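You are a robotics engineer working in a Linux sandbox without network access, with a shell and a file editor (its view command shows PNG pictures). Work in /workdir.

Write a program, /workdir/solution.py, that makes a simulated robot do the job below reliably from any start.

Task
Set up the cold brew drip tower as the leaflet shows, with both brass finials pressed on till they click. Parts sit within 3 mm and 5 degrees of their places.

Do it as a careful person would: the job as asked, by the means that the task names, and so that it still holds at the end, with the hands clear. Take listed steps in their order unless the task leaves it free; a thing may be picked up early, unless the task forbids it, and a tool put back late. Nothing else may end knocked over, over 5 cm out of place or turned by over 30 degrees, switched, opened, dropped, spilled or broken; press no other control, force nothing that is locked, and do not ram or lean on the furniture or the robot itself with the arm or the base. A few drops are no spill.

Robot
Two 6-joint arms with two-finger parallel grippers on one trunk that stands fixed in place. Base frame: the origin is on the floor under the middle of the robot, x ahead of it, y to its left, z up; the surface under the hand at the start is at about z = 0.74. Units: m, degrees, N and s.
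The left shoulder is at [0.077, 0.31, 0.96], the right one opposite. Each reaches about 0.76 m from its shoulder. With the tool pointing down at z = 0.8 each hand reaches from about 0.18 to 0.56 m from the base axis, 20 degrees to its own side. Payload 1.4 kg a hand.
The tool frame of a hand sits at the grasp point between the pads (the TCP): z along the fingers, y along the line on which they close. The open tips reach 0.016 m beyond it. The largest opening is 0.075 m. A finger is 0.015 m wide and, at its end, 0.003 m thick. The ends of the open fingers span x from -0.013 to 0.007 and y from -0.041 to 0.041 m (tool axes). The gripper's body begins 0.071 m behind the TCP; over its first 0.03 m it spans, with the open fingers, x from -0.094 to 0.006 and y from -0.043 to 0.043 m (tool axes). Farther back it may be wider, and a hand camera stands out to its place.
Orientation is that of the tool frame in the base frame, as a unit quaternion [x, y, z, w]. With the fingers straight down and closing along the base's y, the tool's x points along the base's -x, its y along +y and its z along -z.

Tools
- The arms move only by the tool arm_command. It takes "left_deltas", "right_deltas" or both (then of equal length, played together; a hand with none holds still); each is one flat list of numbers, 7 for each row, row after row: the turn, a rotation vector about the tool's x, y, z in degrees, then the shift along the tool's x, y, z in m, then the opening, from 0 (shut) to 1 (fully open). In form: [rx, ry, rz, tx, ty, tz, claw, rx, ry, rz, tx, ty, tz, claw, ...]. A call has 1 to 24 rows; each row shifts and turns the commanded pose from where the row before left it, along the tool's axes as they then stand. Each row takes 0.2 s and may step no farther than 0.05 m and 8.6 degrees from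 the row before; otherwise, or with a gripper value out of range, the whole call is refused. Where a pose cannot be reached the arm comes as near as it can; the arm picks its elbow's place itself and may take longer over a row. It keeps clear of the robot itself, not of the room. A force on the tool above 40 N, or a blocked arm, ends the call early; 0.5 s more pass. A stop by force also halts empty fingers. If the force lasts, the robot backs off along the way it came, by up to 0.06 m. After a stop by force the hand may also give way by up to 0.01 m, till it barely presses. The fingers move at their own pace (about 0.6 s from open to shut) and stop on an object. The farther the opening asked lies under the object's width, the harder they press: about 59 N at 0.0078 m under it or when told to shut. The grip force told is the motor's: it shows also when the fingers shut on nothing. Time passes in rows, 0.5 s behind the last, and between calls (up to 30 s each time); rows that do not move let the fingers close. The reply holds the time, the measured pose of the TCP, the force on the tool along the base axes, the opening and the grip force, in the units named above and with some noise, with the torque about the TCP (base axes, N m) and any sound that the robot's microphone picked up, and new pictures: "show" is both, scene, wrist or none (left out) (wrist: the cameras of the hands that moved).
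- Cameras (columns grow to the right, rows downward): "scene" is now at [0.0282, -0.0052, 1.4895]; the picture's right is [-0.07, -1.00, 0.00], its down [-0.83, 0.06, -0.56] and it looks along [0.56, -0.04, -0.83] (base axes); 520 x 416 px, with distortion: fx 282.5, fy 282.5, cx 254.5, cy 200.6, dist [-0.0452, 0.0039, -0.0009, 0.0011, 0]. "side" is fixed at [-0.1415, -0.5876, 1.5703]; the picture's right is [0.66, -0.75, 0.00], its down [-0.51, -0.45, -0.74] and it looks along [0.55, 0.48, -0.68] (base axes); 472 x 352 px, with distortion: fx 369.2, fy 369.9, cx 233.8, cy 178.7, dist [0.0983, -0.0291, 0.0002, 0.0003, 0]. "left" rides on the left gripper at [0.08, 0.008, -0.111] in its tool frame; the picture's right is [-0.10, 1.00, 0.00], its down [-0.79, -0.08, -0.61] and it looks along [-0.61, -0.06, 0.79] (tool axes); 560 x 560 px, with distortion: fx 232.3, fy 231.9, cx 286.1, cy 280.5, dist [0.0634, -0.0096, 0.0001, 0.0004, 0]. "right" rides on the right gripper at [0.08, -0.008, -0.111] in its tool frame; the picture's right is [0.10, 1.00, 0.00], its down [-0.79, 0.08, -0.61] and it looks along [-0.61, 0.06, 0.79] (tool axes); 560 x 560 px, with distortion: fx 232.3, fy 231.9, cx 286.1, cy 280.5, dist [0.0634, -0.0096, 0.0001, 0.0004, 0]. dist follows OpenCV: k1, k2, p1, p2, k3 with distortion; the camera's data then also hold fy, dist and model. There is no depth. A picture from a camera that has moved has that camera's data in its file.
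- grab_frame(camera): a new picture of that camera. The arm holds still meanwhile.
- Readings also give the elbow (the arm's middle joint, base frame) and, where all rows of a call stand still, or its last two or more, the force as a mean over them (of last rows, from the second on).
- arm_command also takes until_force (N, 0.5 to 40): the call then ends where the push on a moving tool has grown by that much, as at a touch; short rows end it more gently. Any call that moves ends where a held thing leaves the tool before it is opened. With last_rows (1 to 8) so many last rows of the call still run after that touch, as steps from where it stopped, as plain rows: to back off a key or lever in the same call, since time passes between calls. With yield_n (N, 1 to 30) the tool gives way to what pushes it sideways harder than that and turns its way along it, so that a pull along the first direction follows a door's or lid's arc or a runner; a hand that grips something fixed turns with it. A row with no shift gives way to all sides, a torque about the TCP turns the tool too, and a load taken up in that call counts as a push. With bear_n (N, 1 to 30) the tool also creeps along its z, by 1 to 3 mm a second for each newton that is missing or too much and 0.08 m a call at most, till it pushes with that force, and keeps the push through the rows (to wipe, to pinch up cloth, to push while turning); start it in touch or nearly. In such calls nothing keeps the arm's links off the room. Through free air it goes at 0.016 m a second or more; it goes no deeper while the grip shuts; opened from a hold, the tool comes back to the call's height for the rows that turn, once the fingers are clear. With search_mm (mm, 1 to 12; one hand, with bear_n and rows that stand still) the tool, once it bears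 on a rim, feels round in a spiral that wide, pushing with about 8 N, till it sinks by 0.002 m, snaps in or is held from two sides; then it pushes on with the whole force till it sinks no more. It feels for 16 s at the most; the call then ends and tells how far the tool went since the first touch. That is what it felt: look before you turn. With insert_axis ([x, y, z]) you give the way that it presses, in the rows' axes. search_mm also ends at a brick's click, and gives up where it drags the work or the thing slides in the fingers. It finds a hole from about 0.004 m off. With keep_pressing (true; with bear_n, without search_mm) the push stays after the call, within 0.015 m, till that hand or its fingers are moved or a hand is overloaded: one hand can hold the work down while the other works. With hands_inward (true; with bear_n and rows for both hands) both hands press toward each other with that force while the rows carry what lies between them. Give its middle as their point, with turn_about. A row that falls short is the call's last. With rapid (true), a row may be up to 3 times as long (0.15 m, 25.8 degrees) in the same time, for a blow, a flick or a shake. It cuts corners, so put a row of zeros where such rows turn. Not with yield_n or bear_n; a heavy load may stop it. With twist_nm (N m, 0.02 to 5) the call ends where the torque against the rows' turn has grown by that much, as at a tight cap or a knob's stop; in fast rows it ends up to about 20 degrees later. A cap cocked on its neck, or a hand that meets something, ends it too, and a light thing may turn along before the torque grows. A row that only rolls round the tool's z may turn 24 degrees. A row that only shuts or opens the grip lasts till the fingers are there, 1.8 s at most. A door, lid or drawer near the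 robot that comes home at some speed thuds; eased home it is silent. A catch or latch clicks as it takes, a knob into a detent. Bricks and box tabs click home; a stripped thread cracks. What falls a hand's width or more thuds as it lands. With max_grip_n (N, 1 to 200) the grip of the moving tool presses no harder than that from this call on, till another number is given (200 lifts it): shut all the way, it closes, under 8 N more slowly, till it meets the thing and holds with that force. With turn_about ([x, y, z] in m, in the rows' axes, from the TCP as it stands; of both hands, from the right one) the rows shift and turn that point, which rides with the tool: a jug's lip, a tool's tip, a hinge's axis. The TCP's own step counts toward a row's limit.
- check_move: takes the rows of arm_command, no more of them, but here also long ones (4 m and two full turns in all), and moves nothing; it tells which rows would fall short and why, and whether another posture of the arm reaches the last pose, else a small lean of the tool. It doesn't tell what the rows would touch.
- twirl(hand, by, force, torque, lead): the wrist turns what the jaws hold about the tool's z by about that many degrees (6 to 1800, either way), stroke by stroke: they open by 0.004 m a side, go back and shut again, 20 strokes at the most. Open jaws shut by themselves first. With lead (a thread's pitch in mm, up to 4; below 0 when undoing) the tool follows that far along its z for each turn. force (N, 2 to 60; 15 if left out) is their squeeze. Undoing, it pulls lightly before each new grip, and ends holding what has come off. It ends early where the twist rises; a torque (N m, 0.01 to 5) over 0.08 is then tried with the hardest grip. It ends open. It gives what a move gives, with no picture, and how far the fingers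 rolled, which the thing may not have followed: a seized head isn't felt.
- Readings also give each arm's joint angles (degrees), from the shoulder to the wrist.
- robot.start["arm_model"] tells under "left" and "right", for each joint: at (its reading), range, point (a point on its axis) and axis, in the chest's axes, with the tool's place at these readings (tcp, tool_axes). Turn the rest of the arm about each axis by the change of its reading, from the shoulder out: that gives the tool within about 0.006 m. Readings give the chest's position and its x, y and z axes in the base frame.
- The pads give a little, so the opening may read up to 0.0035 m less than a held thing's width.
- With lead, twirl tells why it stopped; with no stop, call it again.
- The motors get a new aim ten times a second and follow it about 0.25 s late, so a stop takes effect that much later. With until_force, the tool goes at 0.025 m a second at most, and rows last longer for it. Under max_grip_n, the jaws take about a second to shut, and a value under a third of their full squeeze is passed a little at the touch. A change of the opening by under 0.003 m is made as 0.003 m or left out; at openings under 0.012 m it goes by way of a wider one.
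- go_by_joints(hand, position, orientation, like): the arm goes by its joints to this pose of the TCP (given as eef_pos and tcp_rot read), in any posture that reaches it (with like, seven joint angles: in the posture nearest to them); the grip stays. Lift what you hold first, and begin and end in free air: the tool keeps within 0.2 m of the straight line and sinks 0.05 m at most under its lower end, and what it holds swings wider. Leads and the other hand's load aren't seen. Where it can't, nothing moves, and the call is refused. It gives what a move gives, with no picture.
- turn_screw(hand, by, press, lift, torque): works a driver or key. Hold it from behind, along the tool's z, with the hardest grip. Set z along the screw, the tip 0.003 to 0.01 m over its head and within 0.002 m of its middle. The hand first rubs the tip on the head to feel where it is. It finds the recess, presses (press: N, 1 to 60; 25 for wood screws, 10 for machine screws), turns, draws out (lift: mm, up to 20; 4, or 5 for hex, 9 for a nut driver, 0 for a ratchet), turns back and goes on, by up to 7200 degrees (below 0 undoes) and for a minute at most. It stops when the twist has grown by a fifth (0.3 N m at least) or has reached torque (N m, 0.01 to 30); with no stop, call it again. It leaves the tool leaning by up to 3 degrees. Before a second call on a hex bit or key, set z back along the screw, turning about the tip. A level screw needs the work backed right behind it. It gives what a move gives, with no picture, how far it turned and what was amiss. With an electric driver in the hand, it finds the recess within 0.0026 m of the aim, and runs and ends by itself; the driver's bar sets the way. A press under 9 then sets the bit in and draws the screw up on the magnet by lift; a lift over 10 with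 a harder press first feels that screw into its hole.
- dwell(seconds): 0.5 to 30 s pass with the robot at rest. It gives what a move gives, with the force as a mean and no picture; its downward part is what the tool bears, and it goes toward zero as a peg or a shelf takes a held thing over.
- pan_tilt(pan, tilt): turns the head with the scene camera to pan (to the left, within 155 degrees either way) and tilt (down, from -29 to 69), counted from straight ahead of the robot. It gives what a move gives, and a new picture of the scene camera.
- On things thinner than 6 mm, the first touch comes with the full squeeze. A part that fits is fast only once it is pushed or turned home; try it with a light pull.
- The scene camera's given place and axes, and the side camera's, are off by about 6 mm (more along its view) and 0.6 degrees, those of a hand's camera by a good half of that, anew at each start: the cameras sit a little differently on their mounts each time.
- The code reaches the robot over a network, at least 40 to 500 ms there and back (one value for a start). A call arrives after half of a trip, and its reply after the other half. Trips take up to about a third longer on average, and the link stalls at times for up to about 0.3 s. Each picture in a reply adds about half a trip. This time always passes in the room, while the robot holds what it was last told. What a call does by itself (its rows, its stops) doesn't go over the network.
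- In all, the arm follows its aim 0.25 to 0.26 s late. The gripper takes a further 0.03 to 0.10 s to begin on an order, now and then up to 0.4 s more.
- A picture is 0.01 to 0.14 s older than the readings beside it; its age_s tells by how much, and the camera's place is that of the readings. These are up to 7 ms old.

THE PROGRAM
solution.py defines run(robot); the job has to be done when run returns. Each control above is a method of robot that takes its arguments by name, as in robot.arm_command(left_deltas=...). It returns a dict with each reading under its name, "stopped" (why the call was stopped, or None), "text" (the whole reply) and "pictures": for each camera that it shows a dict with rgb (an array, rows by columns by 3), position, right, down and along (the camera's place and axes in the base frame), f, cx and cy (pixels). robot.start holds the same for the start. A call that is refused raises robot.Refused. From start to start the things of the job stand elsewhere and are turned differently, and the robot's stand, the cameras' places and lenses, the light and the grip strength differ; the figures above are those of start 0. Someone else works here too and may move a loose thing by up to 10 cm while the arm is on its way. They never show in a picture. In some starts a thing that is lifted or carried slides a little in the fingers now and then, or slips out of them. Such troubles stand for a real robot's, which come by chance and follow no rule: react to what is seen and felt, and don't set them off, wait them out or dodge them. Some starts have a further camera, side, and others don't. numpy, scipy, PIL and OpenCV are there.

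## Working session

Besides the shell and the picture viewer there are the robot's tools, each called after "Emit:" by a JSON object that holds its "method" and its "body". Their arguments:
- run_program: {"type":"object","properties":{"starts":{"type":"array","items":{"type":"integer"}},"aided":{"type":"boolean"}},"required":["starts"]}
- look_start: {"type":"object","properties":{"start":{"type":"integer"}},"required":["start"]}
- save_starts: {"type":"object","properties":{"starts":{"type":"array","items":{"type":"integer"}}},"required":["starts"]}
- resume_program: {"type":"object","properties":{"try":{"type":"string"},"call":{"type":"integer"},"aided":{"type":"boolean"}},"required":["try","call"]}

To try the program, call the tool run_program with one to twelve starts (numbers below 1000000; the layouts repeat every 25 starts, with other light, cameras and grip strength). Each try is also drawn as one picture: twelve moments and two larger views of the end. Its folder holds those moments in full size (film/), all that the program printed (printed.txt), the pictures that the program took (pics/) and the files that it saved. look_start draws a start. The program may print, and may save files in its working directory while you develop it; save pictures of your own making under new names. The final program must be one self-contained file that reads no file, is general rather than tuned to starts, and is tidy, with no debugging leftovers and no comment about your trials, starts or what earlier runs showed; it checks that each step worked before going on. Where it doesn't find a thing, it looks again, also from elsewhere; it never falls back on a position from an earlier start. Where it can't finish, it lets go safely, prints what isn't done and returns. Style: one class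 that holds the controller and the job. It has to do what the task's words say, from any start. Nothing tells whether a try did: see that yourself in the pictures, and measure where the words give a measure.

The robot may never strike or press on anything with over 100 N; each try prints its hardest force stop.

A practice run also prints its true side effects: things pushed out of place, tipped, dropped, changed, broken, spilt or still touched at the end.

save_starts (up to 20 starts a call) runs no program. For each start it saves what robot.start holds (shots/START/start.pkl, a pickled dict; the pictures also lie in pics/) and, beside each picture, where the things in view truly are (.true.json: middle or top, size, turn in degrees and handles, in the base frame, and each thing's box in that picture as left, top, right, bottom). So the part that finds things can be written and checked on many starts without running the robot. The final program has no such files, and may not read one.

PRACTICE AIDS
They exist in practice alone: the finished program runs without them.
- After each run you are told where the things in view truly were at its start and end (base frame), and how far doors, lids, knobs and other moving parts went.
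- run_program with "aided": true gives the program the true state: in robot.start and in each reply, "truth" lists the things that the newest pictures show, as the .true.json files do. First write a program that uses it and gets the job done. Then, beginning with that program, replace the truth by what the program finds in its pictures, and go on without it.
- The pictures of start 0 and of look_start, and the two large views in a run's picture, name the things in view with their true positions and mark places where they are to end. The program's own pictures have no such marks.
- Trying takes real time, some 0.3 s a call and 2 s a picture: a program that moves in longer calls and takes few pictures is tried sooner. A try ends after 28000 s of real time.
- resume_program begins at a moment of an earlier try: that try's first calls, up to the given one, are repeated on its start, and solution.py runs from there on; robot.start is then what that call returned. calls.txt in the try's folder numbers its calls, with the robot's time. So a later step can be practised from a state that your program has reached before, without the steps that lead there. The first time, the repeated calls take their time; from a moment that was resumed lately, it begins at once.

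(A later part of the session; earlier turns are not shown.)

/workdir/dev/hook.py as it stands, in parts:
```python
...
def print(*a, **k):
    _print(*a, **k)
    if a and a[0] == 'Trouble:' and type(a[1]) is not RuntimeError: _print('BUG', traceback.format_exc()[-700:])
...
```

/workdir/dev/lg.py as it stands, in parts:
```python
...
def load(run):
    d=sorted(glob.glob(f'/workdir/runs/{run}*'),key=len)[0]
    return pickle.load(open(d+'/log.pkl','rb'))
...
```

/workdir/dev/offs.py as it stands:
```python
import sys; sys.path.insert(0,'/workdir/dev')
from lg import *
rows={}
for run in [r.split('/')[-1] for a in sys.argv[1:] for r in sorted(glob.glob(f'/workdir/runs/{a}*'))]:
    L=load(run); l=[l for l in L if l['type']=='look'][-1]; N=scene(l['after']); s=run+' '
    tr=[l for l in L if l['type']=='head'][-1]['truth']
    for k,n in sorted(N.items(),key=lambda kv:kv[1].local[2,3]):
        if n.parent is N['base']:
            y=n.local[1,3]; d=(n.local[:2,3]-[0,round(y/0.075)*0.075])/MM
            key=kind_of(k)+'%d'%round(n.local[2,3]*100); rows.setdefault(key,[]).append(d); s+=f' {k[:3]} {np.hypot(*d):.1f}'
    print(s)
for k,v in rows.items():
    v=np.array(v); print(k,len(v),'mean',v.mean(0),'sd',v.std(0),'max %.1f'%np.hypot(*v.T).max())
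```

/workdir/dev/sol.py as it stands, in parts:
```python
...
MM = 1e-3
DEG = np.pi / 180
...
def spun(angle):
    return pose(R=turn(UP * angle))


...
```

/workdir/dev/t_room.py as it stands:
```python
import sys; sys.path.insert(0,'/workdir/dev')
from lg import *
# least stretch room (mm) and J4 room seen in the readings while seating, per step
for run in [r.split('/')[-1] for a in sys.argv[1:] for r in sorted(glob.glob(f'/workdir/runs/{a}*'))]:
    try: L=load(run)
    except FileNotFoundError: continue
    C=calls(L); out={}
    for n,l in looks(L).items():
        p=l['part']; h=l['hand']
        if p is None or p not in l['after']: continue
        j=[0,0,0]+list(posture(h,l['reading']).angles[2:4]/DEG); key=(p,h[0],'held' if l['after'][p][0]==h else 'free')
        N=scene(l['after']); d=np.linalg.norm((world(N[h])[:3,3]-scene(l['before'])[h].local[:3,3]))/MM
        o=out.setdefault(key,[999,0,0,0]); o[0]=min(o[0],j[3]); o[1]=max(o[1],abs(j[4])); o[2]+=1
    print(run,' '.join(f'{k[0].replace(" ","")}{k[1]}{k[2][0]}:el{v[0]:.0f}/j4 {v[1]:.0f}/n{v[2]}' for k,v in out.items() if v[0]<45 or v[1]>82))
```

Emit:
{"method": "run_program", "body": {"starts": [100,101,102,104,112,115,118,119,120,121,122,123], "aided": true}}

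```text
start 100: the program ran to its end; ended at 790 s after 452 calls; force stops 0; side effects: none; picture: runs/028_start100/film.png
truly, at the start (base frame, m): drip tower base middle [0.432, -0.017, 0.758], turned -90.0 degrees; long pillar middle [0.562, 0.321, 0.812], turned -92.0 degrees; long pillar middle [0.56, 0.261, 0.812], turned -92.0 degrees; holder plate middle [0.349, 0.24, 0.761], turned -92.0 degrees; short pillar middle [0.557, 0.201, 0.8], turned -92.0 degrees; short pillar middle [0.555, 0.141, 0.8], turned -92.0 degrees; holder plate middle [0.464, 0.235, 0.761], turned -92.0 degrees; small carafe middle [0.513, -0.346, 0.786], turned -94.0 degrees; grounds chamber middle [0.427, -0.215, 0.774], turned -94.0 degrees; stem filter middle [0.421, -0.3, 0.783], turned -94.0 degrees; water chamber middle [0.522, -0.227, 0.803], turned -94.0 degrees; chamber lid middle [0.416, -0.383, 0.76], turned -94.0 degrees; brass finial middle [0.35, -0.25, 0.758], turned -94.0 degrees; brass finial middle [0.344, -0.33, 0.758], turned -94.0 degrees; tower frame tray middle [0.444, 0.236, 0.748], turned -92.0 degrees; tower glass tray middle [0.442, -0.296, 0.762], turned -94.0 degrees
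truly, at the end (base frame, m): drip tower base middle [0.432, -0.017, 0.758], turned -90.0 degrees; long pillar middle [0.432, 0.058, 0.83], turned -125.0 degrees; long pillar middle [0.433, -0.092, 0.83], turned -137.0 degrees; holder plate middle [0.432, -0.017, 0.982], turned -90.0 degrees; short pillar middle [0.432, -0.093, 0.943], turned -130.0 degrees; short pillar middle [0.432, 0.058, 0.943], turned -101.0 degrees; holder plate middle [0.432, -0.017, 0.882], turned -90.0 degrees; small carafe middle [0.432, -0.017, 0.804], turned -53.0 degrees; grounds chamber middle [0.433, -0.016, 0.891], turned -68.0 degrees; stem filter middle [0.433, -0.016, 0.904], turned -51.0 degrees; water chamber middle [0.433, -0.017, 1.006], turned -64.0 degrees; chamber lid middle [0.432, -0.017, 1.072], turned -40.0 degrees; brass finial middle [0.432, 0.058, 1.002], turned -76.0 degrees; brass finial middle [0.432, -0.093, 1.002], turned -41.0 degrees; tower glass tray middle [0.441, -0.296, 0.762], turned -94.0 degrees; tower frame tray middle [0.443, 0.236, 0.748], turned -92.0 degrees

start 101: the program ran to its end; ended at 724 s after 420 calls; force stops 0; side effects: none; picture: runs/028_start101/film.png
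truly, at the start (base frame, m): drip tower base middle [0.477, -0.085, 0.758], turned -81.0 degrees; long pillar middle [0.559, 0.266, 0.812], turned -95.0 degrees; long pillar middle [0.554, 0.206, 0.812], turned -95.0 degrees; holder plate middle [0.342, 0.196, 0.761], turned -95.0 degrees; short pillar middle [0.548, 0.146, 0.8], turned -95.0 degrees; short pillar middle [0.543, 0.087, 0.8], turned -95.0 degrees; holder plate middle [0.456, 0.185, 0.761], turned -95.0 degrees; small carafe middle [0.545, -0.388, 0.786], turned -90.0 degrees; grounds chamber middle [0.451, -0.262, 0.774], turned -90.0 degrees; stem filter middle [0.45, -0.347, 0.783], turned -90.0 degrees; water chamber middle [0.546, -0.268, 0.803], turned -90.0 degrees; chamber lid middle [0.45, -0.43, 0.76], turned -90.0 degrees; brass finial middle [0.376, -0.301, 0.758], turned -90.0 degrees; brass finial middle [0.375, -0.381, 0.758], turned -90.0 degrees; tower frame tray middle [0.437, 0.187, 0.748], turned -95.0 degrees; tower glass tray middle [0.47, -0.342, 0.762], turned -90.0 degrees
truly, at the end (base frame, m): drip tower base middle [0.477, -0.085, 0.758], turned -81.0 degrees; long pillar middle [0.488, -0.159, 0.83], turned -136.0 degrees; long pillar middle [0.465, -0.01, 0.83], turned -126.0 degrees; holder plate middle [0.477, -0.084, 0.982], turned -81.0 degrees; short pillar middle [0.488, -0.159, 0.943], turned -124.0 degrees; short pillar middle [0.465, -0.01, 0.943], turned -108.0 degrees; holder plate middle [0.477, -0.085, 0.882], turned -81.0 degrees; small carafe middle [0.477, -0.084, 0.804], turned -47.0 degrees; grounds chamber middle [0.477, -0.085, 0.891], turned -65.0 degrees; stem filter middle [0.478, -0.084, 0.904], turned -52.0 degrees; water chamber middle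 [0.477, -0.084, 1.006], turned -63.0 degrees; chamber lid middle [0.476, -0.084, 1.072], turned -41.0 degrees; brass finial middle [0.488, -0.159, 1.002], turned -69.0 degrees; brass finial middle [0.465, -0.01, 1.002], turned -37.0 degrees; tower glass tray middle [0.47, -0.342, 0.762], turned -90.0 degrees; tower frame tray middle [0.436, 0.187, 0.748], turned -95.0 degrees

start 102: the program ran to its end; ended at 813 s after 457 calls; force stops 0; side effects: none; picture: runs/028_start102/film.png
truly, at the start (base frame, m): drip tower base middle [0.523, 0.03, 0.758], turned -88.0 degrees; long pillar middle [0.622, 0.367, 0.812], turned -90.0 degrees; long pillar middle [0.622, 0.307, 0.812], turned -90.0 degrees; holder plate middle [0.412, 0.278, 0.761], turned -90.0 degrees; short pillar middle [0.622, 0.247, 0.8], turned -90.0 degrees; short pillar middle [0.621, 0.187, 0.8], turned -90.0 degrees; holder plate middle [0.527, 0.278, 0.761], turned -90.0 degrees; small carafe middle [0.575, -0.285, 0.786], turned -90.0 degrees; grounds chamber middle [0.48, -0.16, 0.774], turned -90.0 degrees; stem filter middle [0.48, -0.245, 0.783], turned -90.0 degrees; water chamber middle [0.575, -0.165, 0.803], turned -90.0 degrees; chamber lid middle [0.48, -0.328, 0.76], turned -90.0 degrees; brass finial middle [0.405, -0.2, 0.758], turned -90.0 degrees; brass finial middle [0.405, -0.28, 0.758], turned -90.0 degrees; tower glass tray middle [0.5, -0.24, 0.762], turned -90.0 degrees; tower frame tray middle [0.507, 0.278, 0.748], turned -90.0 degrees
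truly, at the end (base frame, m): drip tower base middle [0.523, 0.03, 0.758], turned -88.0 degrees; long pillar middle [0.521, 0.104, 0.83], turned -112.0 degrees; long pillar middle [0.525, -0.046, 0.83], turned -135.0 degrees; holder plate middle [0.523, 0.03, 0.982], turned -89.0 degrees; short pillar middle [0.525, -0.046, 0.943], turned -118.0 degrees; short pillar middle [0.522, 0.104, 0.943], turned -95.0 degrees; holder plate middle [0.523, 0.03, 0.882], turned -88.0 degrees; small carafe middle [0.523, 0.03, 0.804], turned -56.0 degrees; grounds chamber middle [0.524, 0.03, 0.891], turned -74.0 degrees; stem filter middle [0.523, 0.029, 0.904], turned -68.0 degrees; water chamber middle [0.523, 0.031, 1.006], turned -70.0 degrees; chamber lid middle [0.523, 0.031, 1.072], turned -60.0 degrees; brass finial middle [0.522, 0.104, 1.002], turned -52.0 degrees; brass finial middle [0.525, -0.046, 1.002], turned -64.0 degrees; tower frame tray middle [0.507, 0.278, 0.748], turned -90.0 degrees; tower glass tray middle [0.499, -0.241, 0.762], turned -90.0 degrees

start 104: the program ran to its end; ended at 738 s after 444 calls; force stops 0; side effects: none; picture: runs/028_start104/film.png
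truly, at the start (base frame, m): drip tower base middle [0.505, 0.074, 0.758], turned -90.0 degrees; long pillar middle [0.599, 0.429, 0.812], turned -89.0 degrees; long pillar middle [0.601, 0.369, 0.812], turned -89.0 degrees; holder plate middle [0.392, 0.334, 0.761], turned -89.0 degrees; short pillar middle [0.602, 0.309, 0.8], turned -89.0 degrees; short pillar middle [0.604, 0.249, 0.8], turned -89.0 degrees; holder plate middle [0.507, 0.337, 0.761], turned -89.0 degrees; small carafe middle [0.592, -0.227, 0.786], turned -89.0 degrees; grounds chamber middle [0.495, -0.104, 0.774], turned -89.0 degrees; stem filter middle [0.497, -0.189, 0.783], turned -89.0 degrees; water chamber middle [0.59, -0.107, 0.803], turned -89.0 degrees; chamber lid middle [0.498, -0.272, 0.76], turned -89.0 degrees; brass finial middle [0.421, -0.145, 0.758], turned -89.0 degrees; brass finial middle [0.422, -0.225, 0.758], turned -89.0 degrees; tower frame tray middle [0.487, 0.336, 0.748], turned -89.0 degrees; tower glass tray middle [0.517, -0.183, 0.762], turned -89.0 degrees
truly, at the end (base frame, m): drip tower base middle [0.505, 0.074, 0.758], turned -90.0 degrees; long pillar middle [0.506, 0.149, 0.83], turned -122.0 degrees; long pillar middle [0.504, -0.001, 0.83], turned -131.0 degrees; holder plate middle [0.504, 0.074, 0.982], turned -91.0 degrees; short pillar middle [0.504, -0.001, 0.943], turned -120.0 degrees; short pillar middle [0.506, 0.149, 0.943], turned -103.0 degrees; holder plate middle [0.505, 0.074, 0.882], turned -90.0 degrees; small carafe middle [0.505, 0.075, 0.804], turned -58.0 degrees; grounds chamber middle [0.505, 0.075, 0.891], turned -73.0 degrees; stem filter middle [0.505, 0.074, 0.904], turned -68.0 degrees; water chamber middle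 [0.504, 0.075, 1.006], turned -71.0 degrees; chamber lid middle [0.505, 0.076, 1.072], turned -49.0 degrees; brass finial middle [0.504, -0.001, 1.002], turned -84.0 degrees; brass finial middle [0.506, 0.149, 1.002], turned -54.0 degrees; tower frame tray middle [0.487, 0.336, 0.748], turned -89.0 degrees; tower glass tray middle [0.516, -0.183, 0.762], turned -89.0 degrees

start 112: the program ran to its end; ended at 694 s after 456 calls; force stops 0; side effects: none; picture: runs/028_start112/film.png
truly, at the start (base frame, m): drip tower base middle [0.487, -0.025, 0.758], turned -91.0 degrees; long pillar middle [0.615, 0.32, 0.812], turned -90.0 degrees; long pillar middle [0.615, 0.26, 0.812], turned -90.0 degrees; holder plate middle [0.405, 0.23, 0.761], turned -90.0 degrees; short pillar middle [0.615, 0.2, 0.8], turned -90.0 degrees; short pillar middle [0.615, 0.14, 0.8], turned -90.0 degrees; holder plate middle [0.52, 0.23, 0.761], turned -90.0 degrees; small carafe middle [0.593, -0.343, 0.786], turned -94.0 degrees; grounds chamber middle [0.507, -0.212, 0.774], turned -94.0 degrees; stem filter middle [0.501, -0.297, 0.783], turned -94.0 degrees; water chamber middle [0.601, -0.223, 0.803], turned -94.0 degrees; chamber lid middle [0.495, -0.379, 0.76], turned -94.0 degrees; brass finial middle [0.429, -0.247, 0.758], turned -94.0 degrees; brass finial middle [0.424, -0.326, 0.758], turned -94.0 degrees; tower frame tray middle [0.5, 0.23, 0.748], turned -90.0 degrees; tower glass tray middle [0.521, -0.293, 0.762], turned -94.0 degrees
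truly, at the end (base frame, m): drip tower base middle [0.487, -0.025, 0.758], turned -91.0 degrees; long pillar middle [0.486, -0.1, 0.83], turned -127.0 degrees; long pillar middle [0.489, 0.05, 0.83], turned -114.0 degrees; holder plate middle [0.488, -0.025, 0.982], turned -91.0 degrees; short pillar middle [0.486, -0.1, 0.943], turned -121.0 degrees; short pillar middle [0.49, 0.05, 0.943], turned -104.0 degrees; holder plate middle [0.487, -0.025, 0.882], turned -91.0 degrees; small carafe middle [0.488, -0.025, 0.804], turned -56.0 degrees; grounds chamber middle [0.488, -0.025, 0.891], turned -73.0 degrees; stem filter middle [0.488, -0.025, 0.904], turned -62.0 degrees; water chamber middle [0.489, -0.025, 1.006], turned -73.0 degrees; chamber lid middle [0.489, -0.025, 1.072], turned -55.0 degrees; brass finial middle [0.49, 0.05, 1.002], turned -62.0 degrees; brass finial middle [0.486, -0.1, 1.002], turned -62.0 degrees; tower frame tray middle [0.5, 0.23, 0.748], turned -90.0 degrees; tower glass tray middle [0.521, -0.293, 0.762], turned -94.0 degrees

start 115: the program ran to its end; ended at 781 s after 481 calls; force stops 0; side effects: none; picture: runs/028_start115/film.png
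truly, at the start (base frame, m): drip tower base middle [0.483, -0.134, 0.758], turned -80.0 degrees; long pillar middle [0.612, 0.216, 0.812], turned -91.0 degrees; long pillar middle [0.611, 0.156, 0.812], turned -91.0 degrees; holder plate middle [0.4, 0.129, 0.761], turned -91.0 degrees; short pillar middle [0.61, 0.096, 0.8], turned -91.0 degrees; short pillar middle [0.609, 0.036, 0.8], turned -91.0 degrees; holder plate middle [0.515, 0.127, 0.761], turned -91.0 degrees; small carafe middle [0.587, -0.437, 0.786], turned -89.0 degrees; grounds chamber middle [0.49, -0.314, 0.774], turned -89.0 degrees; stem filter middle [0.491, -0.399, 0.783], turned -89.0 degrees; water chamber middle [0.585, -0.317, 0.803], turned -89.0 degrees; chamber lid middle [0.493, -0.482, 0.76], turned -89.0 degrees; brass finial middle [0.415, -0.356, 0.758], turned -89.0 degrees; brass finial middle [0.417, -0.436, 0.758], turned -89.0 degrees; tower glass tray middle [0.511, -0.394, 0.762], turned -89.0 degrees; tower frame tray middle [0.495, 0.128, 0.748], turned -91.0 degrees
truly, at the end (base frame, m): drip tower base middle [0.483, -0.134, 0.758], turned -80.0 degrees; long pillar middle [0.496, -0.208, 0.83], turned -129.0 degrees; long pillar middle [0.471, -0.06, 0.83], turned -119.0 degrees; holder plate middle [0.484, -0.133, 0.982], turned -80.0 degrees; short pillar middle [0.496, -0.208, 0.943], turned -122.0 degrees; short pillar middle [0.471, -0.06, 0.943], turned -103.0 degrees; holder plate middle [0.483, -0.133, 0.882], turned -80.0 degrees; small carafe middle [0.484, -0.133, 0.804], turned -52.0 degrees; grounds chamber middle [0.484, -0.133, 0.891], turned -63.0 degrees; stem filter middle [0.484, -0.132, 0.904], turned -53.0 degrees; water chamber middle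 [0.483, -0.133, 1.006], turned -70.0 degrees; chamber lid middle [0.483, -0.133, 1.072], turned -46.0 degrees; brass finial middle [0.496, -0.208, 1.002], turned -71.0 degrees; brass finial middle [0.471, -0.06, 1.002], turned -41.0 degrees; tower glass tray middle [0.511, -0.394, 0.762], turned -89.0 degrees

start 118: the program ran to its end; ended at 793 s after 439 calls; force stops 0; side effects: none; picture: runs/028_start118/film.png
truly, at the start (base frame, m): drip tower base middle [0.467, -0.131, 0.758], turned -95.0 degrees; long pillar middle [0.56, 0.223, 0.812], turned -89.0 degrees; long pillar middle [0.561, 0.163, 0.812], turned -89.0 degrees; holder plate middle [0.351, 0.131, 0.761], turned -89.0 degrees; short pillar middle [0.561, 0.103, 0.8], turned -89.0 degrees; short pillar middle [0.562, 0.043, 0.8], turned -89.0 degrees; holder plate middle [0.466, 0.132, 0.761], turned -89.0 degrees; small carafe middle [0.522, -0.434, 0.786], turned -87.0 degrees; grounds chamber middle [0.42, -0.315, 0.774], turned -87.0 degrees; stem filter middle [0.425, -0.4, 0.783], turned -87.0 degrees; water chamber middle [0.515, -0.315, 0.803], turned -87.0 degrees; chamber lid middle [0.43, -0.483, 0.76], turned -87.0 degrees; brass finial middle [0.348, -0.359, 0.758], turned -87.0 degrees; brass finial middle [0.352, -0.439, 0.758], turned -87.0 degrees; tower glass tray middle [0.445, -0.394, 0.762], turned -87.0 degrees; tower frame tray middle [0.446, 0.132, 0.748], turned -89.0 degrees
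truly, at the end (base frame, m): drip tower base middle [0.467, -0.131, 0.758], turned -95.0 degrees; long pillar middle [0.459, -0.206, 0.83], turned -138.0 degrees; long pillar middle [0.474, -0.057, 0.83], turned -116.0 degrees; holder plate middle [0.466, -0.131, 0.982], turned -95.0 degrees; short pillar middle [0.46, -0.206, 0.943], turned -124.0 degrees; short pillar middle [0.474, -0.057, 0.943], turned -108.0 degrees; holder plate middle [0.467, -0.131, 0.882], turned -95.0 degrees; small carafe middle [0.467, -0.131, 0.804], turned -46.0 degrees; grounds chamber middle [0.467, -0.13, 0.891], turned -55.0 degrees; stem filter middle [0.467, -0.13, 0.904], turned -46.0 degrees; water chamber middle [0.467, -0.13, 1.006], turned -60.0 degrees; chamber lid middle [0.465, -0.13, 1.072], turned -37.0 degrees; brass finial middle [0.46, -0.206, 1.002], turned -54.0 degrees; brass finial middle [0.474, -0.057, 1.002], turned -22.0 degrees; tower glass tray middle [0.445, -0.393, 0.762], turned -87.0 degrees; tower frame tray middle [0.446, 0.132, 0.748], turned -89.0 degrees

start 119: the program ran to its end; ended at 635 s after 433 calls; force stops 0; side effects: none; picture: runs/028_start119/film.png
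truly, at the start (base frame, m): drip tower base middle [0.485, -0.025, 0.758], turned -96.0 degrees; long pillar middle [0.615, 0.32, 0.812], turned -90.0 degrees; long pillar middle [0.615, 0.26, 0.812], turned -90.0 degrees; holder plate middle [0.405, 0.23, 0.761], turned -90.0 degrees; short pillar middle [0.615, 0.2, 0.8], turned -90.0 degrees; short pillar middle [0.615, 0.14, 0.8], turned -90.0 degrees; holder plate middle [0.52, 0.23, 0.761], turned -90.0 degrees; small carafe middle [0.578, -0.326, 0.786], turned -88.0 degrees; grounds chamber middle [0.478, -0.205, 0.774], turned -88.0 degrees; stem filter middle [0.481, -0.29, 0.783], turned -88.0 degrees; water chamber middle [0.573, -0.207, 0.803], turned -88.0 degrees; chamber lid middle [0.484, -0.373, 0.76], turned -88.0 degrees; brass finial middle [0.404, -0.249, 0.758], turned -88.0 degrees; brass finial middle [0.408, -0.328, 0.758], turned -88.0 degrees; tower frame tray middle [0.5, 0.23, 0.748], turned -90.0 degrees; tower glass tray middle [0.501, -0.285, 0.762], turned -88.0 degrees
truly, at the end (base frame, m): drip tower base middle [0.485, -0.025, 0.758], turned -96.0 degrees; long pillar middle [0.478, -0.1, 0.83], turned -138.0 degrees; long pillar middle [0.493, 0.049, 0.83], turned -109.0 degrees; holder plate middle [0.486, -0.025, 0.982], turned -96.0 degrees; short pillar middle [0.478, -0.1, 0.943], turned -125.0 degrees; short pillar middle [0.493, 0.049, 0.943], turned -96.0 degrees; holder plate middle [0.485, -0.025, 0.882], turned -96.0 degrees; small carafe middle [0.486, -0.024, 0.804], turned -48.0 degrees; grounds chamber middle [0.486, -0.024, 0.891], turned -65.0 degrees; stem filter middle [0.487, -0.024, 0.904], turned -55.0 degrees; water chamber middle [0.486,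 -0.024, 1.006], turned -68.0 degrees; chamber lid middle [0.485, -0.024, 1.072], turned -45.0 degrees; brass finial middle [0.493, 0.049, 1.002], turned -63.0 degrees; brass finial middle [0.478, -0.1, 1.002], turned -62.0 degrees; tower glass tray middle [0.501, -0.285, 0.762], turned -88.0 degrees; tower frame tray middle [0.5, 0.23, 0.748], turned -90.0 degrees

start 120: the program ran to its end; ended at 864 s after 444 calls; force stops 0; side effects: none; picture: runs/028_start120/film.png
truly, at the start (base frame, m): drip tower base middle [0.46, -0.077, 0.758], turned -83.0 degrees; long pillar middle [0.565, 0.273, 0.812], turned -88.0 degrees; long pillar middle [0.567, 0.213, 0.812], turned -88.0 degrees; holder plate middle [0.358, 0.177, 0.761], turned -88.0 degrees; short pillar middle [0.569, 0.153, 0.8], turned -88.0 degrees; short pillar middle [0.57, 0.093, 0.8], turned -88.0 degrees; holder plate middle [0.473, 0.18, 0.761], turned -88.0 degrees; small carafe middle [0.525, -0.385, 0.786], turned -90.0 degrees; grounds chamber middle [0.43, -0.26, 0.774], turned -90.0 degrees; stem filter middle [0.43, -0.345, 0.783], turned -90.0 degrees; water chamber middle [0.525, -0.265, 0.803], turned -90.0 degrees; chamber lid middle [0.43, -0.428, 0.76], turned -90.0 degrees; brass finial middle [0.355, -0.3, 0.758], turned -90.0 degrees; brass finial middle [0.355, -0.38, 0.758], turned -90.0 degrees; tower frame tray middle [0.453, 0.18, 0.748], turned -88.0 degrees; tower glass tray middle [0.45, -0.34, 0.762], turned -90.0 degrees
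truly, at the end (base frame, m): drip tower base middle [0.46, -0.077, 0.758], turned -83.0 degrees; long pillar middle [0.469, -0.152, 0.83], turned -134.0 degrees; long pillar middle [0.45, -0.003, 0.83], turned -111.0 degrees; holder plate middle [0.46, -0.077, 0.982], turned -83.0 degrees; short pillar middle [0.469, -0.152, 0.943], turned -115.0 degrees; short pillar middle [0.45, -0.003, 0.943], turned -106.0 degrees; holder plate middle [0.46, -0.077, 0.882], turned -83.0 degrees; small carafe middle [0.46, -0.077, 0.804], turned -55.0 degrees; grounds chamber middle [0.46, -0.078, 0.891], turned -71.0 degrees; stem filter middle [0.461, -0.077, 0.904], turned -61.0 degrees; water chamber middle [0.46, -0.077, 1.006], turned -69.0 degrees; chamber lid middle [0.459, -0.077, 1.072], turned -43.0 degrees; brass finial middle [0.469, -0.152, 1.002], turned -62.0 degrees; brass finial middle [0.45, -0.003, 1.002], turned -38.0 degrees; tower glass tray middle [0.449, -0.34, 0.762], turned -90.0 degrees; tower frame tray middle [0.453, 0.18, 0.748], turned -88.0 degrees

start 121: the program ran to its end; ended at 732 s after 432 calls; force stops 0; side effects: none; picture: runs/028_start121/film.png
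truly, at the start (base frame, m): drip tower base middle [0.494, -0.036, 0.758], turned -91.0 degrees; long pillar middle [0.609, 0.322, 0.812], turned -91.0 degrees; long pillar middle [0.609, 0.262, 0.812], turned -91.0 degrees; holder plate middle [0.399, 0.234, 0.761], turned -91.0 degrees; short pillar middle [0.608, 0.202, 0.8], turned -91.0 degrees; short pillar middle [0.608, 0.142, 0.8], turned -91.0 degrees; holder plate middle [0.514, 0.233, 0.761], turned -91.0 degrees; small carafe middle [0.579, -0.33, 0.786], turned -87.0 degrees; grounds chamber middle [0.477, -0.211, 0.774], turned -87.0 degrees; stem filter middle [0.482, -0.296, 0.783], turned -87.0 degrees; water chamber middle [0.572, -0.21, 0.803], turned -87.0 degrees; chamber lid middle [0.486, -0.379, 0.76], turned -87.0 degrees; brass finial middle [0.404, -0.255, 0.758], turned -87.0 degrees; brass finial middle [0.409, -0.335, 0.758], turned -87.0 degrees; tower frame tray middle [0.494, 0.234, 0.748], turned -91.0 degrees; tower glass tray middle [0.501, -0.29, 0.762], turned -87.0 degrees
truly, at the end (base frame, m): drip tower base middle [0.494, -0.036, 0.758], turned -91.0 degrees; long pillar middle [0.493, -0.111, 0.83], turned -128.0 degrees; long pillar middle [0.496, 0.039, 0.83], turned -112.0 degrees; holder plate middle [0.495, -0.036, 0.982], turned -91.0 degrees; short pillar middle [0.493, -0.111, 0.943], turned -124.0 degrees; short pillar middle [0.496, 0.039, 0.943], turned -109.0 degrees; holder plate middle [0.494, -0.036, 0.882], turned -91.0 degrees; small carafe middle [0.494, -0.035, 0.804], turned -58.0 degrees; grounds chamber middle [0.495, -0.035, 0.891], turned -68.0 degrees; stem filter middle [0.495, -0.035, 0.904], turned -58.0 degrees; water chamber middle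 [0.495, -0.035, 1.006], turned -67.0 degrees; chamber lid middle [0.494, -0.035, 1.072], turned -45.0 degrees; brass finial middle [0.493, -0.111, 1.002], turned -72.0 degrees; brass finial middle [0.496, 0.039, 1.002], turned -40.0 degrees; tower glass tray middle [0.501, -0.29, 0.762], turned -87.0 degrees; tower frame tray middle [0.493, 0.233, 0.748], turned -91.0 degrees

start 122: the program ran to its end; ended at 637 s after 432 calls; force stops 0; side effects: none; picture: runs/028_start122/film.png
truly, at the start (base frame, m): drip tower base middle [0.473, -0.018, 0.758], turned -92.0 degrees; long pillar middle [0.565, 0.32, 0.812], turned -90.0 degrees; long pillar middle [0.565, 0.26, 0.812], turned -90.0 degrees; holder plate middle [0.355, 0.23, 0.761], turned -90.0 degrees; short pillar middle [0.565, 0.2, 0.8], turned -90.0 degrees; short pillar middle [0.565, 0.14, 0.8], turned -90.0 degrees; holder plate middle [0.47, 0.23, 0.761], turned -90.0 degrees; small carafe middle [0.543, -0.335, 0.786], turned -90.0 degrees; grounds chamber middle [0.449, -0.21, 0.774], turned -90.0 degrees; stem filter middle [0.449, -0.295, 0.783], turned -90.0 degrees; water chamber middle [0.544, -0.215, 0.803], turned -90.0 degrees; chamber lid middle [0.448, -0.378, 0.76], turned -90.0 degrees; brass finial middle [0.374, -0.249, 0.758], turned -90.0 degrees; brass finial middle [0.373, -0.329, 0.758], turned -90.0 degrees; tower frame tray middle [0.45, 0.23, 0.748], turned -90.0 degrees; tower glass tray middle [0.469, -0.29, 0.762], turned -90.0 degrees
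truly, at the end (base frame, m): drip tower base middle [0.473, -0.018, 0.758], turned -92.0 degrees; long pillar middle [0.47, -0.093, 0.83], turned -131.0 degrees; long pillar middle [0.475, 0.057, 0.83], turned -111.0 degrees; holder plate middle [0.473, -0.018, 0.982], turned -92.0 degrees; short pillar middle [0.47, -0.094, 0.943], turned -116.0 degrees; short pillar middle [0.476, 0.057, 0.943], turned -98.0 degrees; holder plate middle [0.473, -0.018, 0.882], turned -92.0 degrees; small carafe middle [0.473, -0.018, 0.804], turned -49.0 degrees; grounds chamber middle [0.473, -0.017, 0.891], turned -67.0 degrees; stem filter middle [0.473, -0.017, 0.904], turned -51.0 degrees; water chamber middle [0.474, -0.018, 1.006], turned -64.0 degrees; chamber lid middle [0.474, -0.018, 1.072], turned -37.0 degrees; brass finial middle [0.47, -0.094, 1.002], turned -68.0 degrees; brass finial middle [0.476, 0.057, 1.002], turned -47.0 degrees; tower glass tray middle [0.468, -0.29, 0.762], turned -90.0 degrees; tower frame tray middle [0.45, 0.23, 0.748], turned -90.0 degrees

start 123: the program ran to its end; ended at 806 s after 442 calls; force stops 0; side effects: none; picture: runs/028_start123/film.png
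truly, at the start (base frame, m): drip tower base middle [0.445, -0.029, 0.758], turned -88.0 degrees; long pillar middle [0.556, 0.316, 0.812], turned -92.0 degrees; long pillar middle [0.554, 0.256, 0.812], turned -92.0 degrees; holder plate middle [0.343, 0.233, 0.761], turned -92.0 degrees; short pillar middle [0.552, 0.196, 0.8], turned -92.0 degrees; short pillar middle [0.55, 0.136, 0.8], turned -92.0 degrees; holder plate middle [0.458, 0.229, 0.761], turned -92.0 degrees; small carafe middle [0.525, -0.335, 0.786], turned -90.0 degrees; grounds chamber middle [0.43, -0.21, 0.774], turned -90.0 degrees; stem filter middle [0.43, -0.295, 0.783], turned -90.0 degrees; water chamber middle [0.525, -0.215, 0.803], turned -90.0 degrees; chamber lid middle [0.43, -0.378, 0.76], turned -90.0 degrees; brass finial middle [0.355, -0.25, 0.758], turned -90.0 degrees; brass finial middle [0.355, -0.33, 0.758], turned -90.0 degrees; tower frame tray middle [0.438, 0.23, 0.748], turned -92.0 degrees; tower glass tray middle [0.45, -0.29, 0.762], turned -90.0 degrees
truly, at the end (base frame, m): drip tower base middle [0.445, -0.029, 0.758], turned -88.0 degrees; long pillar middle [0.442, 0.046, 0.83], turned -137.0 degrees; long pillar middle [0.448, -0.104, 0.83], turned -134.0 degrees; holder plate middle [0.446, -0.029, 0.982], turned -87.0 degrees; short pillar middle [0.448, -0.104, 0.943], turned -131.0 degrees; short pillar middle [0.442, 0.046, 0.943], turned -115.0 degrees; holder plate middle [0.446, -0.029, 0.882], turned -88.0 degrees; small carafe middle [0.445, -0.029, 0.804], turned -49.0 degrees; grounds chamber middle [0.446, -0.028, 0.891], turned -74.0 degrees; stem filter middle [0.447, -0.028, 0.904], turned -55.0 degrees; water chamber middle [0.446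, -0.029, 1.006], turned -70.0 degrees; chamber lid middle [0.445, -0.029, 1.072], turned -46.0 degrees; brass finial middle [0.442, 0.046, 1.002], turned -60.0 degrees; brass finial middle [0.448, -0.104, 1.002], turned -54.0 degrees; tower glass tray middle [0.45, -0.29, 0.762], turned -90.0 degrees; tower frame tray middle [0.438, 0.23, 0.748], turned -92.0 degrees
```

```bash
cd /workdir; cp dev/main.py dev/main_028.py; cp dev/job.py dev/job_028.py; python3 dev/sumry.py 028 | cut -c1-200; python3 dev/t_room.py 028 | cut -c1-160;  python3 dev/offs.py 028 | tail -10; ls runs/028_start100; tail -3 runs/028_start100/printed.txt | cut -c1-200; df -h /workdir | tail -1
```

```text
028_start100  caR40:12 loL45:11 loL50:10 plL28:12 grR40:22 fiR40:18 shL45:11 shL45:10 plL28:12 fiR40:14 fiR35:13 waR50:11 liR40:9 snaps 2
028_start101  caR40:9 loL45:10 loL50:11 plL30:12 grR40:13 fiR40:17 shL55:11 shL45:11 plL45:12 fiR45:11 fiR45:11 waR50:11 liR40:10 snaps 2
028_start102  caR40:9 loL45:11 loL50:10 plL28:15 grR40:13 fiR45:6 fiR45:20 shL45:12 shL45:10 plL38:13 fiL45:13 fiR45:12 waR55:10 liR55:9 snaps 2
     #178 Trouble: the right arm was stopped: stopped in row 7 (right hand): the held thing left the tool; the commanded pose is now the measured one
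        search 56 candidates worth 0.78 mean 0.85 cpu 3 481 -243 744
      FOUND #189 filter 8 at 481 -243 783 tilt 0 top toward 148 worth 0.78 seated False | true ([0.477, -0.245, 0.783], 0, -90.0) rel -1 0 0
      #249 short pillar 2 slid [8.6 0.1 8.8] [ 0.1 -2.  -0. ]
      #416 water chamber 9 slid [2.2 0.7 0.8] [-0.  -1.6  0. ]
028_start104  caR40:10 loL45:10 loL50:10 plL28:13 grR40:13 fiR45:19 shL45:10 shL45:11 plL28:13 fiL45:13 fiR45:14 waR55:13 liR55:11 snaps 2
028_start112  caR40:10 loL45:11 loL50:12 plL28:12 grR40:15 fiR40:17 shL45:10 shL45:12 plL32:12 fiR45:14 fiR45:5 fiR45:14 waR50:11 liR45:11 snaps 2
     #349 Trouble: the lid is not where it should be
        search 106 candidates worth 0.62 mean 0.69 cpu 5 598 -349 744
      FOUND #356 lid 10 at 598 -349 760 tilt 0 top toward -1 worth 0.62 seated False | true ([0.587, -0.352, 0.76], 0, -93.0) rel 0 -1 -0
      #146 grounds chamber 7 slid [1.8 0.1 1.3] [-0.   2.1  0. ]
      #409 water chamber 9 slid [ 3.5 -0.3  1.7] [-0.2 -1.6  0.3]
      #439 lid 10 slid [0.3 0.  0.2] [-0.2 -3.4  0.2]
028_start115  caR40:9 loL55:21 loL50:13 plR32:15 grR40:15 fiR40:19 shL60:13 shL45:10 plR25:13 fiR45:13 fiR45:15 waR50:11 liR40:12 snaps 2
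028_start118  caR40:10 loL50:13 loL50:10 plL32:13 grR40:12 fiR40:18 shL55:13 shL45:10 plL48:14 fiR45:12 fiR35:12 waR50:11 liR40:11 snaps 2
028_start119  caR40:11 loL45:10 loL50:12 plL28:11 grR40:13 fiR40:18 shL45:12 shL45:10 plL32:13 fiR45:11 fiR45:13 waR50:12 liR45:10 snaps 2
      #81 long pillar 1 slid [ 8.6 -0.   7.6] [-0.1  0.4  0.1]
      #388 water chamber 9 slid [3.2 0.  1.4] [-0.3 -1.5  0.4]
028_start120  caR40:11 loL45:10 loL50:13 plL25:13 grR40:4 grR40:12 fiR40:18 shL50:11 shL45:10 plL40:11 fiR40:12 fiR35:13 waR50:13 liR40:9 snaps 2
     #141 Trouble: the grounds chamber is not where it should be
        search 290 candidates worth 0.66 mean 0.70 cpu 14 389 -262 745
      FOUND #149 grounds chamber 7 at 389 -261 775 tilt 0 top toward 88 worth 0.66 seated False | true ([0.384, -0.264, 0.774], 0, -91.0) rel 1 -1 1
028_start121  caR40:10 loL45:12 loL50:10 plL28:12 grR45:14 fiR40:19 shL45:11 shL45:11 plL38:11 fiR45:12 fiR45:12 waR50:12 liR50:10 snaps 2
028_start122  caR40:9 loL45:11 loL50:11 plL28:12 grR40:14 fiR40:18 shL45:13 shL45:11 plL30:11 fiR45:14 fiR45:11 waR50:11 liR50:10 snaps 2
      #79 long pillar 1 slid [13.   0.1 11.4] [ 0.1 -2.3 -0.1]
028_start123  caR40:9 loL45:12 loL50:10 plL28:12 grR40:12 fiR40:20 shL45:13 shL45:11 plL30:12 fiR40:14 fiR40:12 waR50:13 liR45:10 snaps 2
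028_start100 lid10rh:el39/j4 73/n5
028_start101 longpillar0lh:el44/j4 33/n6 plate4lh:el36/j4 73/n8 lid10rh:el40/j4 73/n6
028_start102 shortpillar2lh:el37/j4 55/n8 plate4lh:el43/j4 68/n9 waterchamber9rh:el44/j4 48/n6 lid10rh:el41/j4 50/n5
028_start104 filter8rh:el41/j4 51/n15 lid10rh:el31/j4 54/n7
028_start112 plate4lh:el43/j4 70/n8 lid10rf:el35/j4 71/n4 lid10rh:el40/j4 64/n7
028_start115 plate5rf:el36/j4 52/n4
028_start118 plate5lh:el44/j4 58/n9 plate4lh:el40/j4 59/n10
028_start119 plate4lh:el41/j4 71/n9 lid10rh:el36/j4 67/n6
028_start120 plate4lh:el43/j4 71/n7
028_start121 plate4lh:el41/j4 68/n7
028_start122 plate4lh:el42/j4 73/n7
028_start123 plate4lh:el41/j4 80/n8
carafe2 12 mean [0.  0.3] sd [0.4 0.3] max 1.3
grounds chamber12 12 mean [ 0.5 -0.2] sd [0.4 0.9] max 1.9
filter13 10 mean [0.7 0.8] sd [0.4 0.5] max 1.8
plate14 12 mean [-0.2 -0. ] sd [0.3 0.2] max 0.8
short pillar15 24 mean [ 0.  -0.2] sd [0.2 0.3] max 1.0
water chamber21 12 mean [-0.2  0.4] sd [0.5 0.3] max 1.4
plate24 12 mean [-0.1 -0. ] sd [0.2 0.2] max 0.5
finial25 24 mean [ 0.3 -0.1] sd [0.3 0.3] max 1.1
lid32 12 mean [-1.1  0.2] sd [0.4 0.6] max 1.7
filter12 2 mean [ 0.  -0.2] sd [0.  0.3] max 0.5
calls.txt
film
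film.png
log.pkl
pics
printed.txt
solution.py
state10.pkl
state131.pkl
state183.pkl
state227.pkl
state257.pkl
state285.pkl
state317.pkl
state356.pkl
state393.pkl
state42.pkl
state424.pkl
state450.pkl
state72.pkl
state99.pkl
END
cpu 108 calls 452
                                                                                                                                                                                                        
/dev/vda        252G   27G   55G  33% /
```

```bash
cd /workdir && cat > dev/toffs.py <<'E'
import sys; sys.path.insert(0,'/workdir/dev')
from lg import *
rows={}
for run in [r.split('/')[-1] for a in sys.argv[1:] for r in sorted(glob.glob(f'/workdir/runs/{a}*'))]:
    try: L=load(run)
    except FileNotFoundError: continue
    tr=[l for l in L if l['type']=='head'][-1]['truth']; b=[t for t in tr if t['name']=='drip tower base']
    if not b: continue
    b=b[0]; R=spun((b['yaw']+90)*DEG)[:3,:3]
    for t in tr:
        v=(np.array(t['centre'])-b['centre'])@R/MM
        if t is b or abs(v[0])>8 or abs(v[1])>85: continue
        v[1]-=75*round(v[1]/75); rows.setdefault(t['name']+' %d'%round(t['centre'][2]*100),[]).append((*v[:2],t['tilt']))
for k,v in sorted(rows.items(),key=lambda kv:kv[0][-3:]):
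    v=np.array(v); r=np.hypot(*v[:,:2].T); print(f'{k:22s}',len(v),'mean',v[:,:2].mean(0),'sd',v[:,:2].std(0),'top',np.sort(r)[-4:],'tilt',v[:,2].max())
E
python3 dev/toffs.py 025 027 028; grep -A26 "PLAN.*grounds" runs/028_start100/printed.txt | cut -c1-200 | tail -22
```

```text
small carafe 80        36 mean [0.2 0.5] sd [0.5 0.5] top [1.4 1.4 1.4 1.4] tilt 0.0
long pillar 83         72 mean [ 0.1 -0.1] sd [0.6 0.4] top [1.2 1.3 1.5 1.5] tilt 0.0
holder plate 88        36 mean [0.2 0.2] sd [0.4 0.5] top [1.  1.  1.4 1.4] tilt 0.0
grounds chamber 89     35 mean [0.4 0.6] sd [0.6 0.6] top [1.4 1.4 1.4 2. ] tilt 0.0
stem filter 90         35 mean [0.7 0.8] sd [0.8 0.7] top [2.2 2.2 2.8 2.8] tilt 0.0
short pillar 94        69 mean [ 0.2 -0.1] sd [0.6 0.5] top [1.4 1.5 1.7 1.9] tilt 0.0
holder plate 98        33 mean [0.2 0.2] sd [0.6 0.5] top [1.4 1.4 1.4 1.4] tilt 0.0
brass finial 100       66 mean [ 0.2 -0.1] sd [0.6 0.5] top [1.4 1.5 1.7 1.9] tilt 0.0
water chamber 101      33 mean [0.4 0.6] sd [0.7 0.7] top [1.4 2.  2.2 2.2] tilt 0.0
chamber lid 107        33 mean [-0.2  0.5] sd [0.7 0.7] top [2.  2.  2.  2.2] tilt 0.0
 #143 look r scene 0.85 dhand -0.3 0.7 -0.3 grounds chamber 7 m 0.79/155 slid -0.5 -0.1 1.2 -0.1 0.3 0.1 cpu 0.2
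 #146 look r scene 0.79 dhand -0.2 0.8 -1.1 grounds chamber 7 m 0.80/156 slid 0.2 0.0 -0.1 0.0 0.2 -0.0 at -2.1 -2.0 182.4 tilt 0.1 0.2 | true mid -2 -2 foot 182 tilt 0 cpu 0.9
 #148 look r scene 0.79 dhand 0.5 -0.5 0.1 grounds chamber 7 m 0.79/156 slid -0.1 -0.0 0.0 0.0 -0.1 -0.0 at 0.1 -1.6 151.2 tilt -0.0 -0.1 | true mid 1 -1 foot 151 tilt 0 cpu 0.2
 #150 look r scene 0.80 dhand 0.3 -0.0 0.1 grounds chamber 7 m 0.80/156 slid -0.0 0.0 0.0 0.0 -0.0 -0.0 at 1.0 -0.6 150.3 tilt -0.1 0.2 | true mid 1 0 foot 150 tilt 0 cpu 0.2
 #152 look r scene 0.81 dhand -0.2 0.1 -0.2 grounds chamber 7 m 0.79/156 slid -0.0 0.1 0.0 0.0 -0.0 -0.0 at -1.0 -0.4 147.6 tilt -0.1 0.2 | true mid 0 0 foot 147 tilt 0 cpu 0.2
 #154 look r scene 0.81 dhand -0.1 0.3 0.2 grounds chamber 7 m 0.81/156 slid 0.0 -0.0 -0.0 0.0 0.0 0.0 at -0.7 -0.2 152.5 tilt 0.1 -0.2 | true mid 0 0 foot 152 tilt 0 cpu 0.2
  #155 t296.1 right {'until_force': 15} F [2.0, 2.1, 2.7] open 57.7 grip 58.1 stop None []
 #156 look r scene 0.78 dhand -3.4 -0.3 0.1 grounds chamber 7 m 0.81/135 slid -0.1 0.0 0.0 -0.0 -0.1 0.0 at 1.0 2.0 143.2 tilt -1.7 -1.2 | true mid 3 2 foot 142 tilt 1 cpu 1.1
  #157 t298.9 right {'until_force': 15} F [-3.3, -2.7, 3.8] open 57.7 grip 59.3 stop None []
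 #158 look r scene 0.77 dhand -1.5 -0.2 0.7 grounds chamber 7 m 0.81/135 slid -0.0 0.0 -0.0 0.0 -0.0 -0.0 at 1.2 2.2 143.3 tilt -2.2 -1.3 | true mid 5 3 foot 142 tilt 1 cpu 0.2
 #160 look r scene 0.80 dhand 4.1 1.4 -0.9 grounds chamber 7 m 0.80/155 slid 0.1 0.1 -0.0 0.0 0.1 -0.0 at -1.1 -1.9 146.2 tilt 1.4 1.2 | true mid 0 -1 foot 145 tilt 2 cpu 1.1
 #162 look r scene 0.80 dhand 0.9 -1.3 -0.3 grounds chamber 7 m 0.80/155 slid 0.1 -0.1 -0.0 0.0 0.1 -0.0 at -0.2 -2.1 150.8 tilt 0.7 0.2 | true mid 1 -2 foot 150 tilt 0 cpu 0.2
 #164 look r scene 0.80 dhand -0.2 0.2 0.0 grounds chamber 7 m 0.81/155 slid 0.0 0.0 -0.0 0.0 -0.0 -0.0 at 0.4 -1.6 149.8 tilt 0.3 0.1 | true mid 1 -1 foot 150 tilt 0 cpu 0.2
 #166 look r scene 0.80 dhand 0.1 -0.2 0.2 grounds chamber 7 m 0.80/155 slid -0.1 -0.0 0.0 -0.0 -0.1 0.0 at 0.3 0.6 150.3 tilt -0.4 -0.2 | true mid 1 1 foot 150 tilt 1 cpu 0.2
 #168 look r scene 0.80 dhand -0.0 0.2 -0.1 grounds chamber 7 m 0.81/155 slid 0.0 0.0 -0.0 0.0 0.0 -0.0 at 0.7 -0.1 150.6 tilt -0.0 0.1 | true mid 1 0 foot 150 tilt 0 cpu 0.2
  #169 t317.3 right {'until_force': 15} F [-4.0, -3.5, -0.8] open 57.7 grip 59.0 stop None []
 #170 look r scene 0.79 dhand -0.3 0.3 0.2 grounds chamber 7 m 0.81/123 slid -0.0 0.0 -0.0 0.0 -0.0 -0.0 at -0.2 0.5 139.8 tilt 0.1 0.2 | true mid -0 1 foot 139 tilt 0 cpu 0.2
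  #171 t319.4 right {'until_force': 15} F [-1.3, 0.8, 1.8] open 57.7 grip 59.0 stop None []
 #172 look r scene 0.78 dhand -0.0 1.0 0.1 grounds chamber 7 m 0.84/115 slid 0.0 0.0 -0.0 0.0 0.0 -0.0 at -0.0 0.6 134.0 tilt -0.1 0.0 | true mid 0 0 foot 133 tilt 0 cpu 0.2
  #173 t321.3 right {'until_force': 15} F [-0.7, 1.3, 1.0] open 57.7 grip 58.6 stop None []
 #174 look r scene 0.78 dhand -0.6 0.3 -0.3 grounds chamber 7 m 0.84/111 slid -0.0 0.3 0.0 -0.1 -0.0 0.1 at 0.6 0.0 129.8 tilt -0.1 -0.1 | true mid 1 0 foot 129 tilt 1 cpu 0.2
  #175 t323.2 right {'until_force': 15} F [0.2, -0.5, 0.8] open 57.7 grip 58.6 stop None []
```

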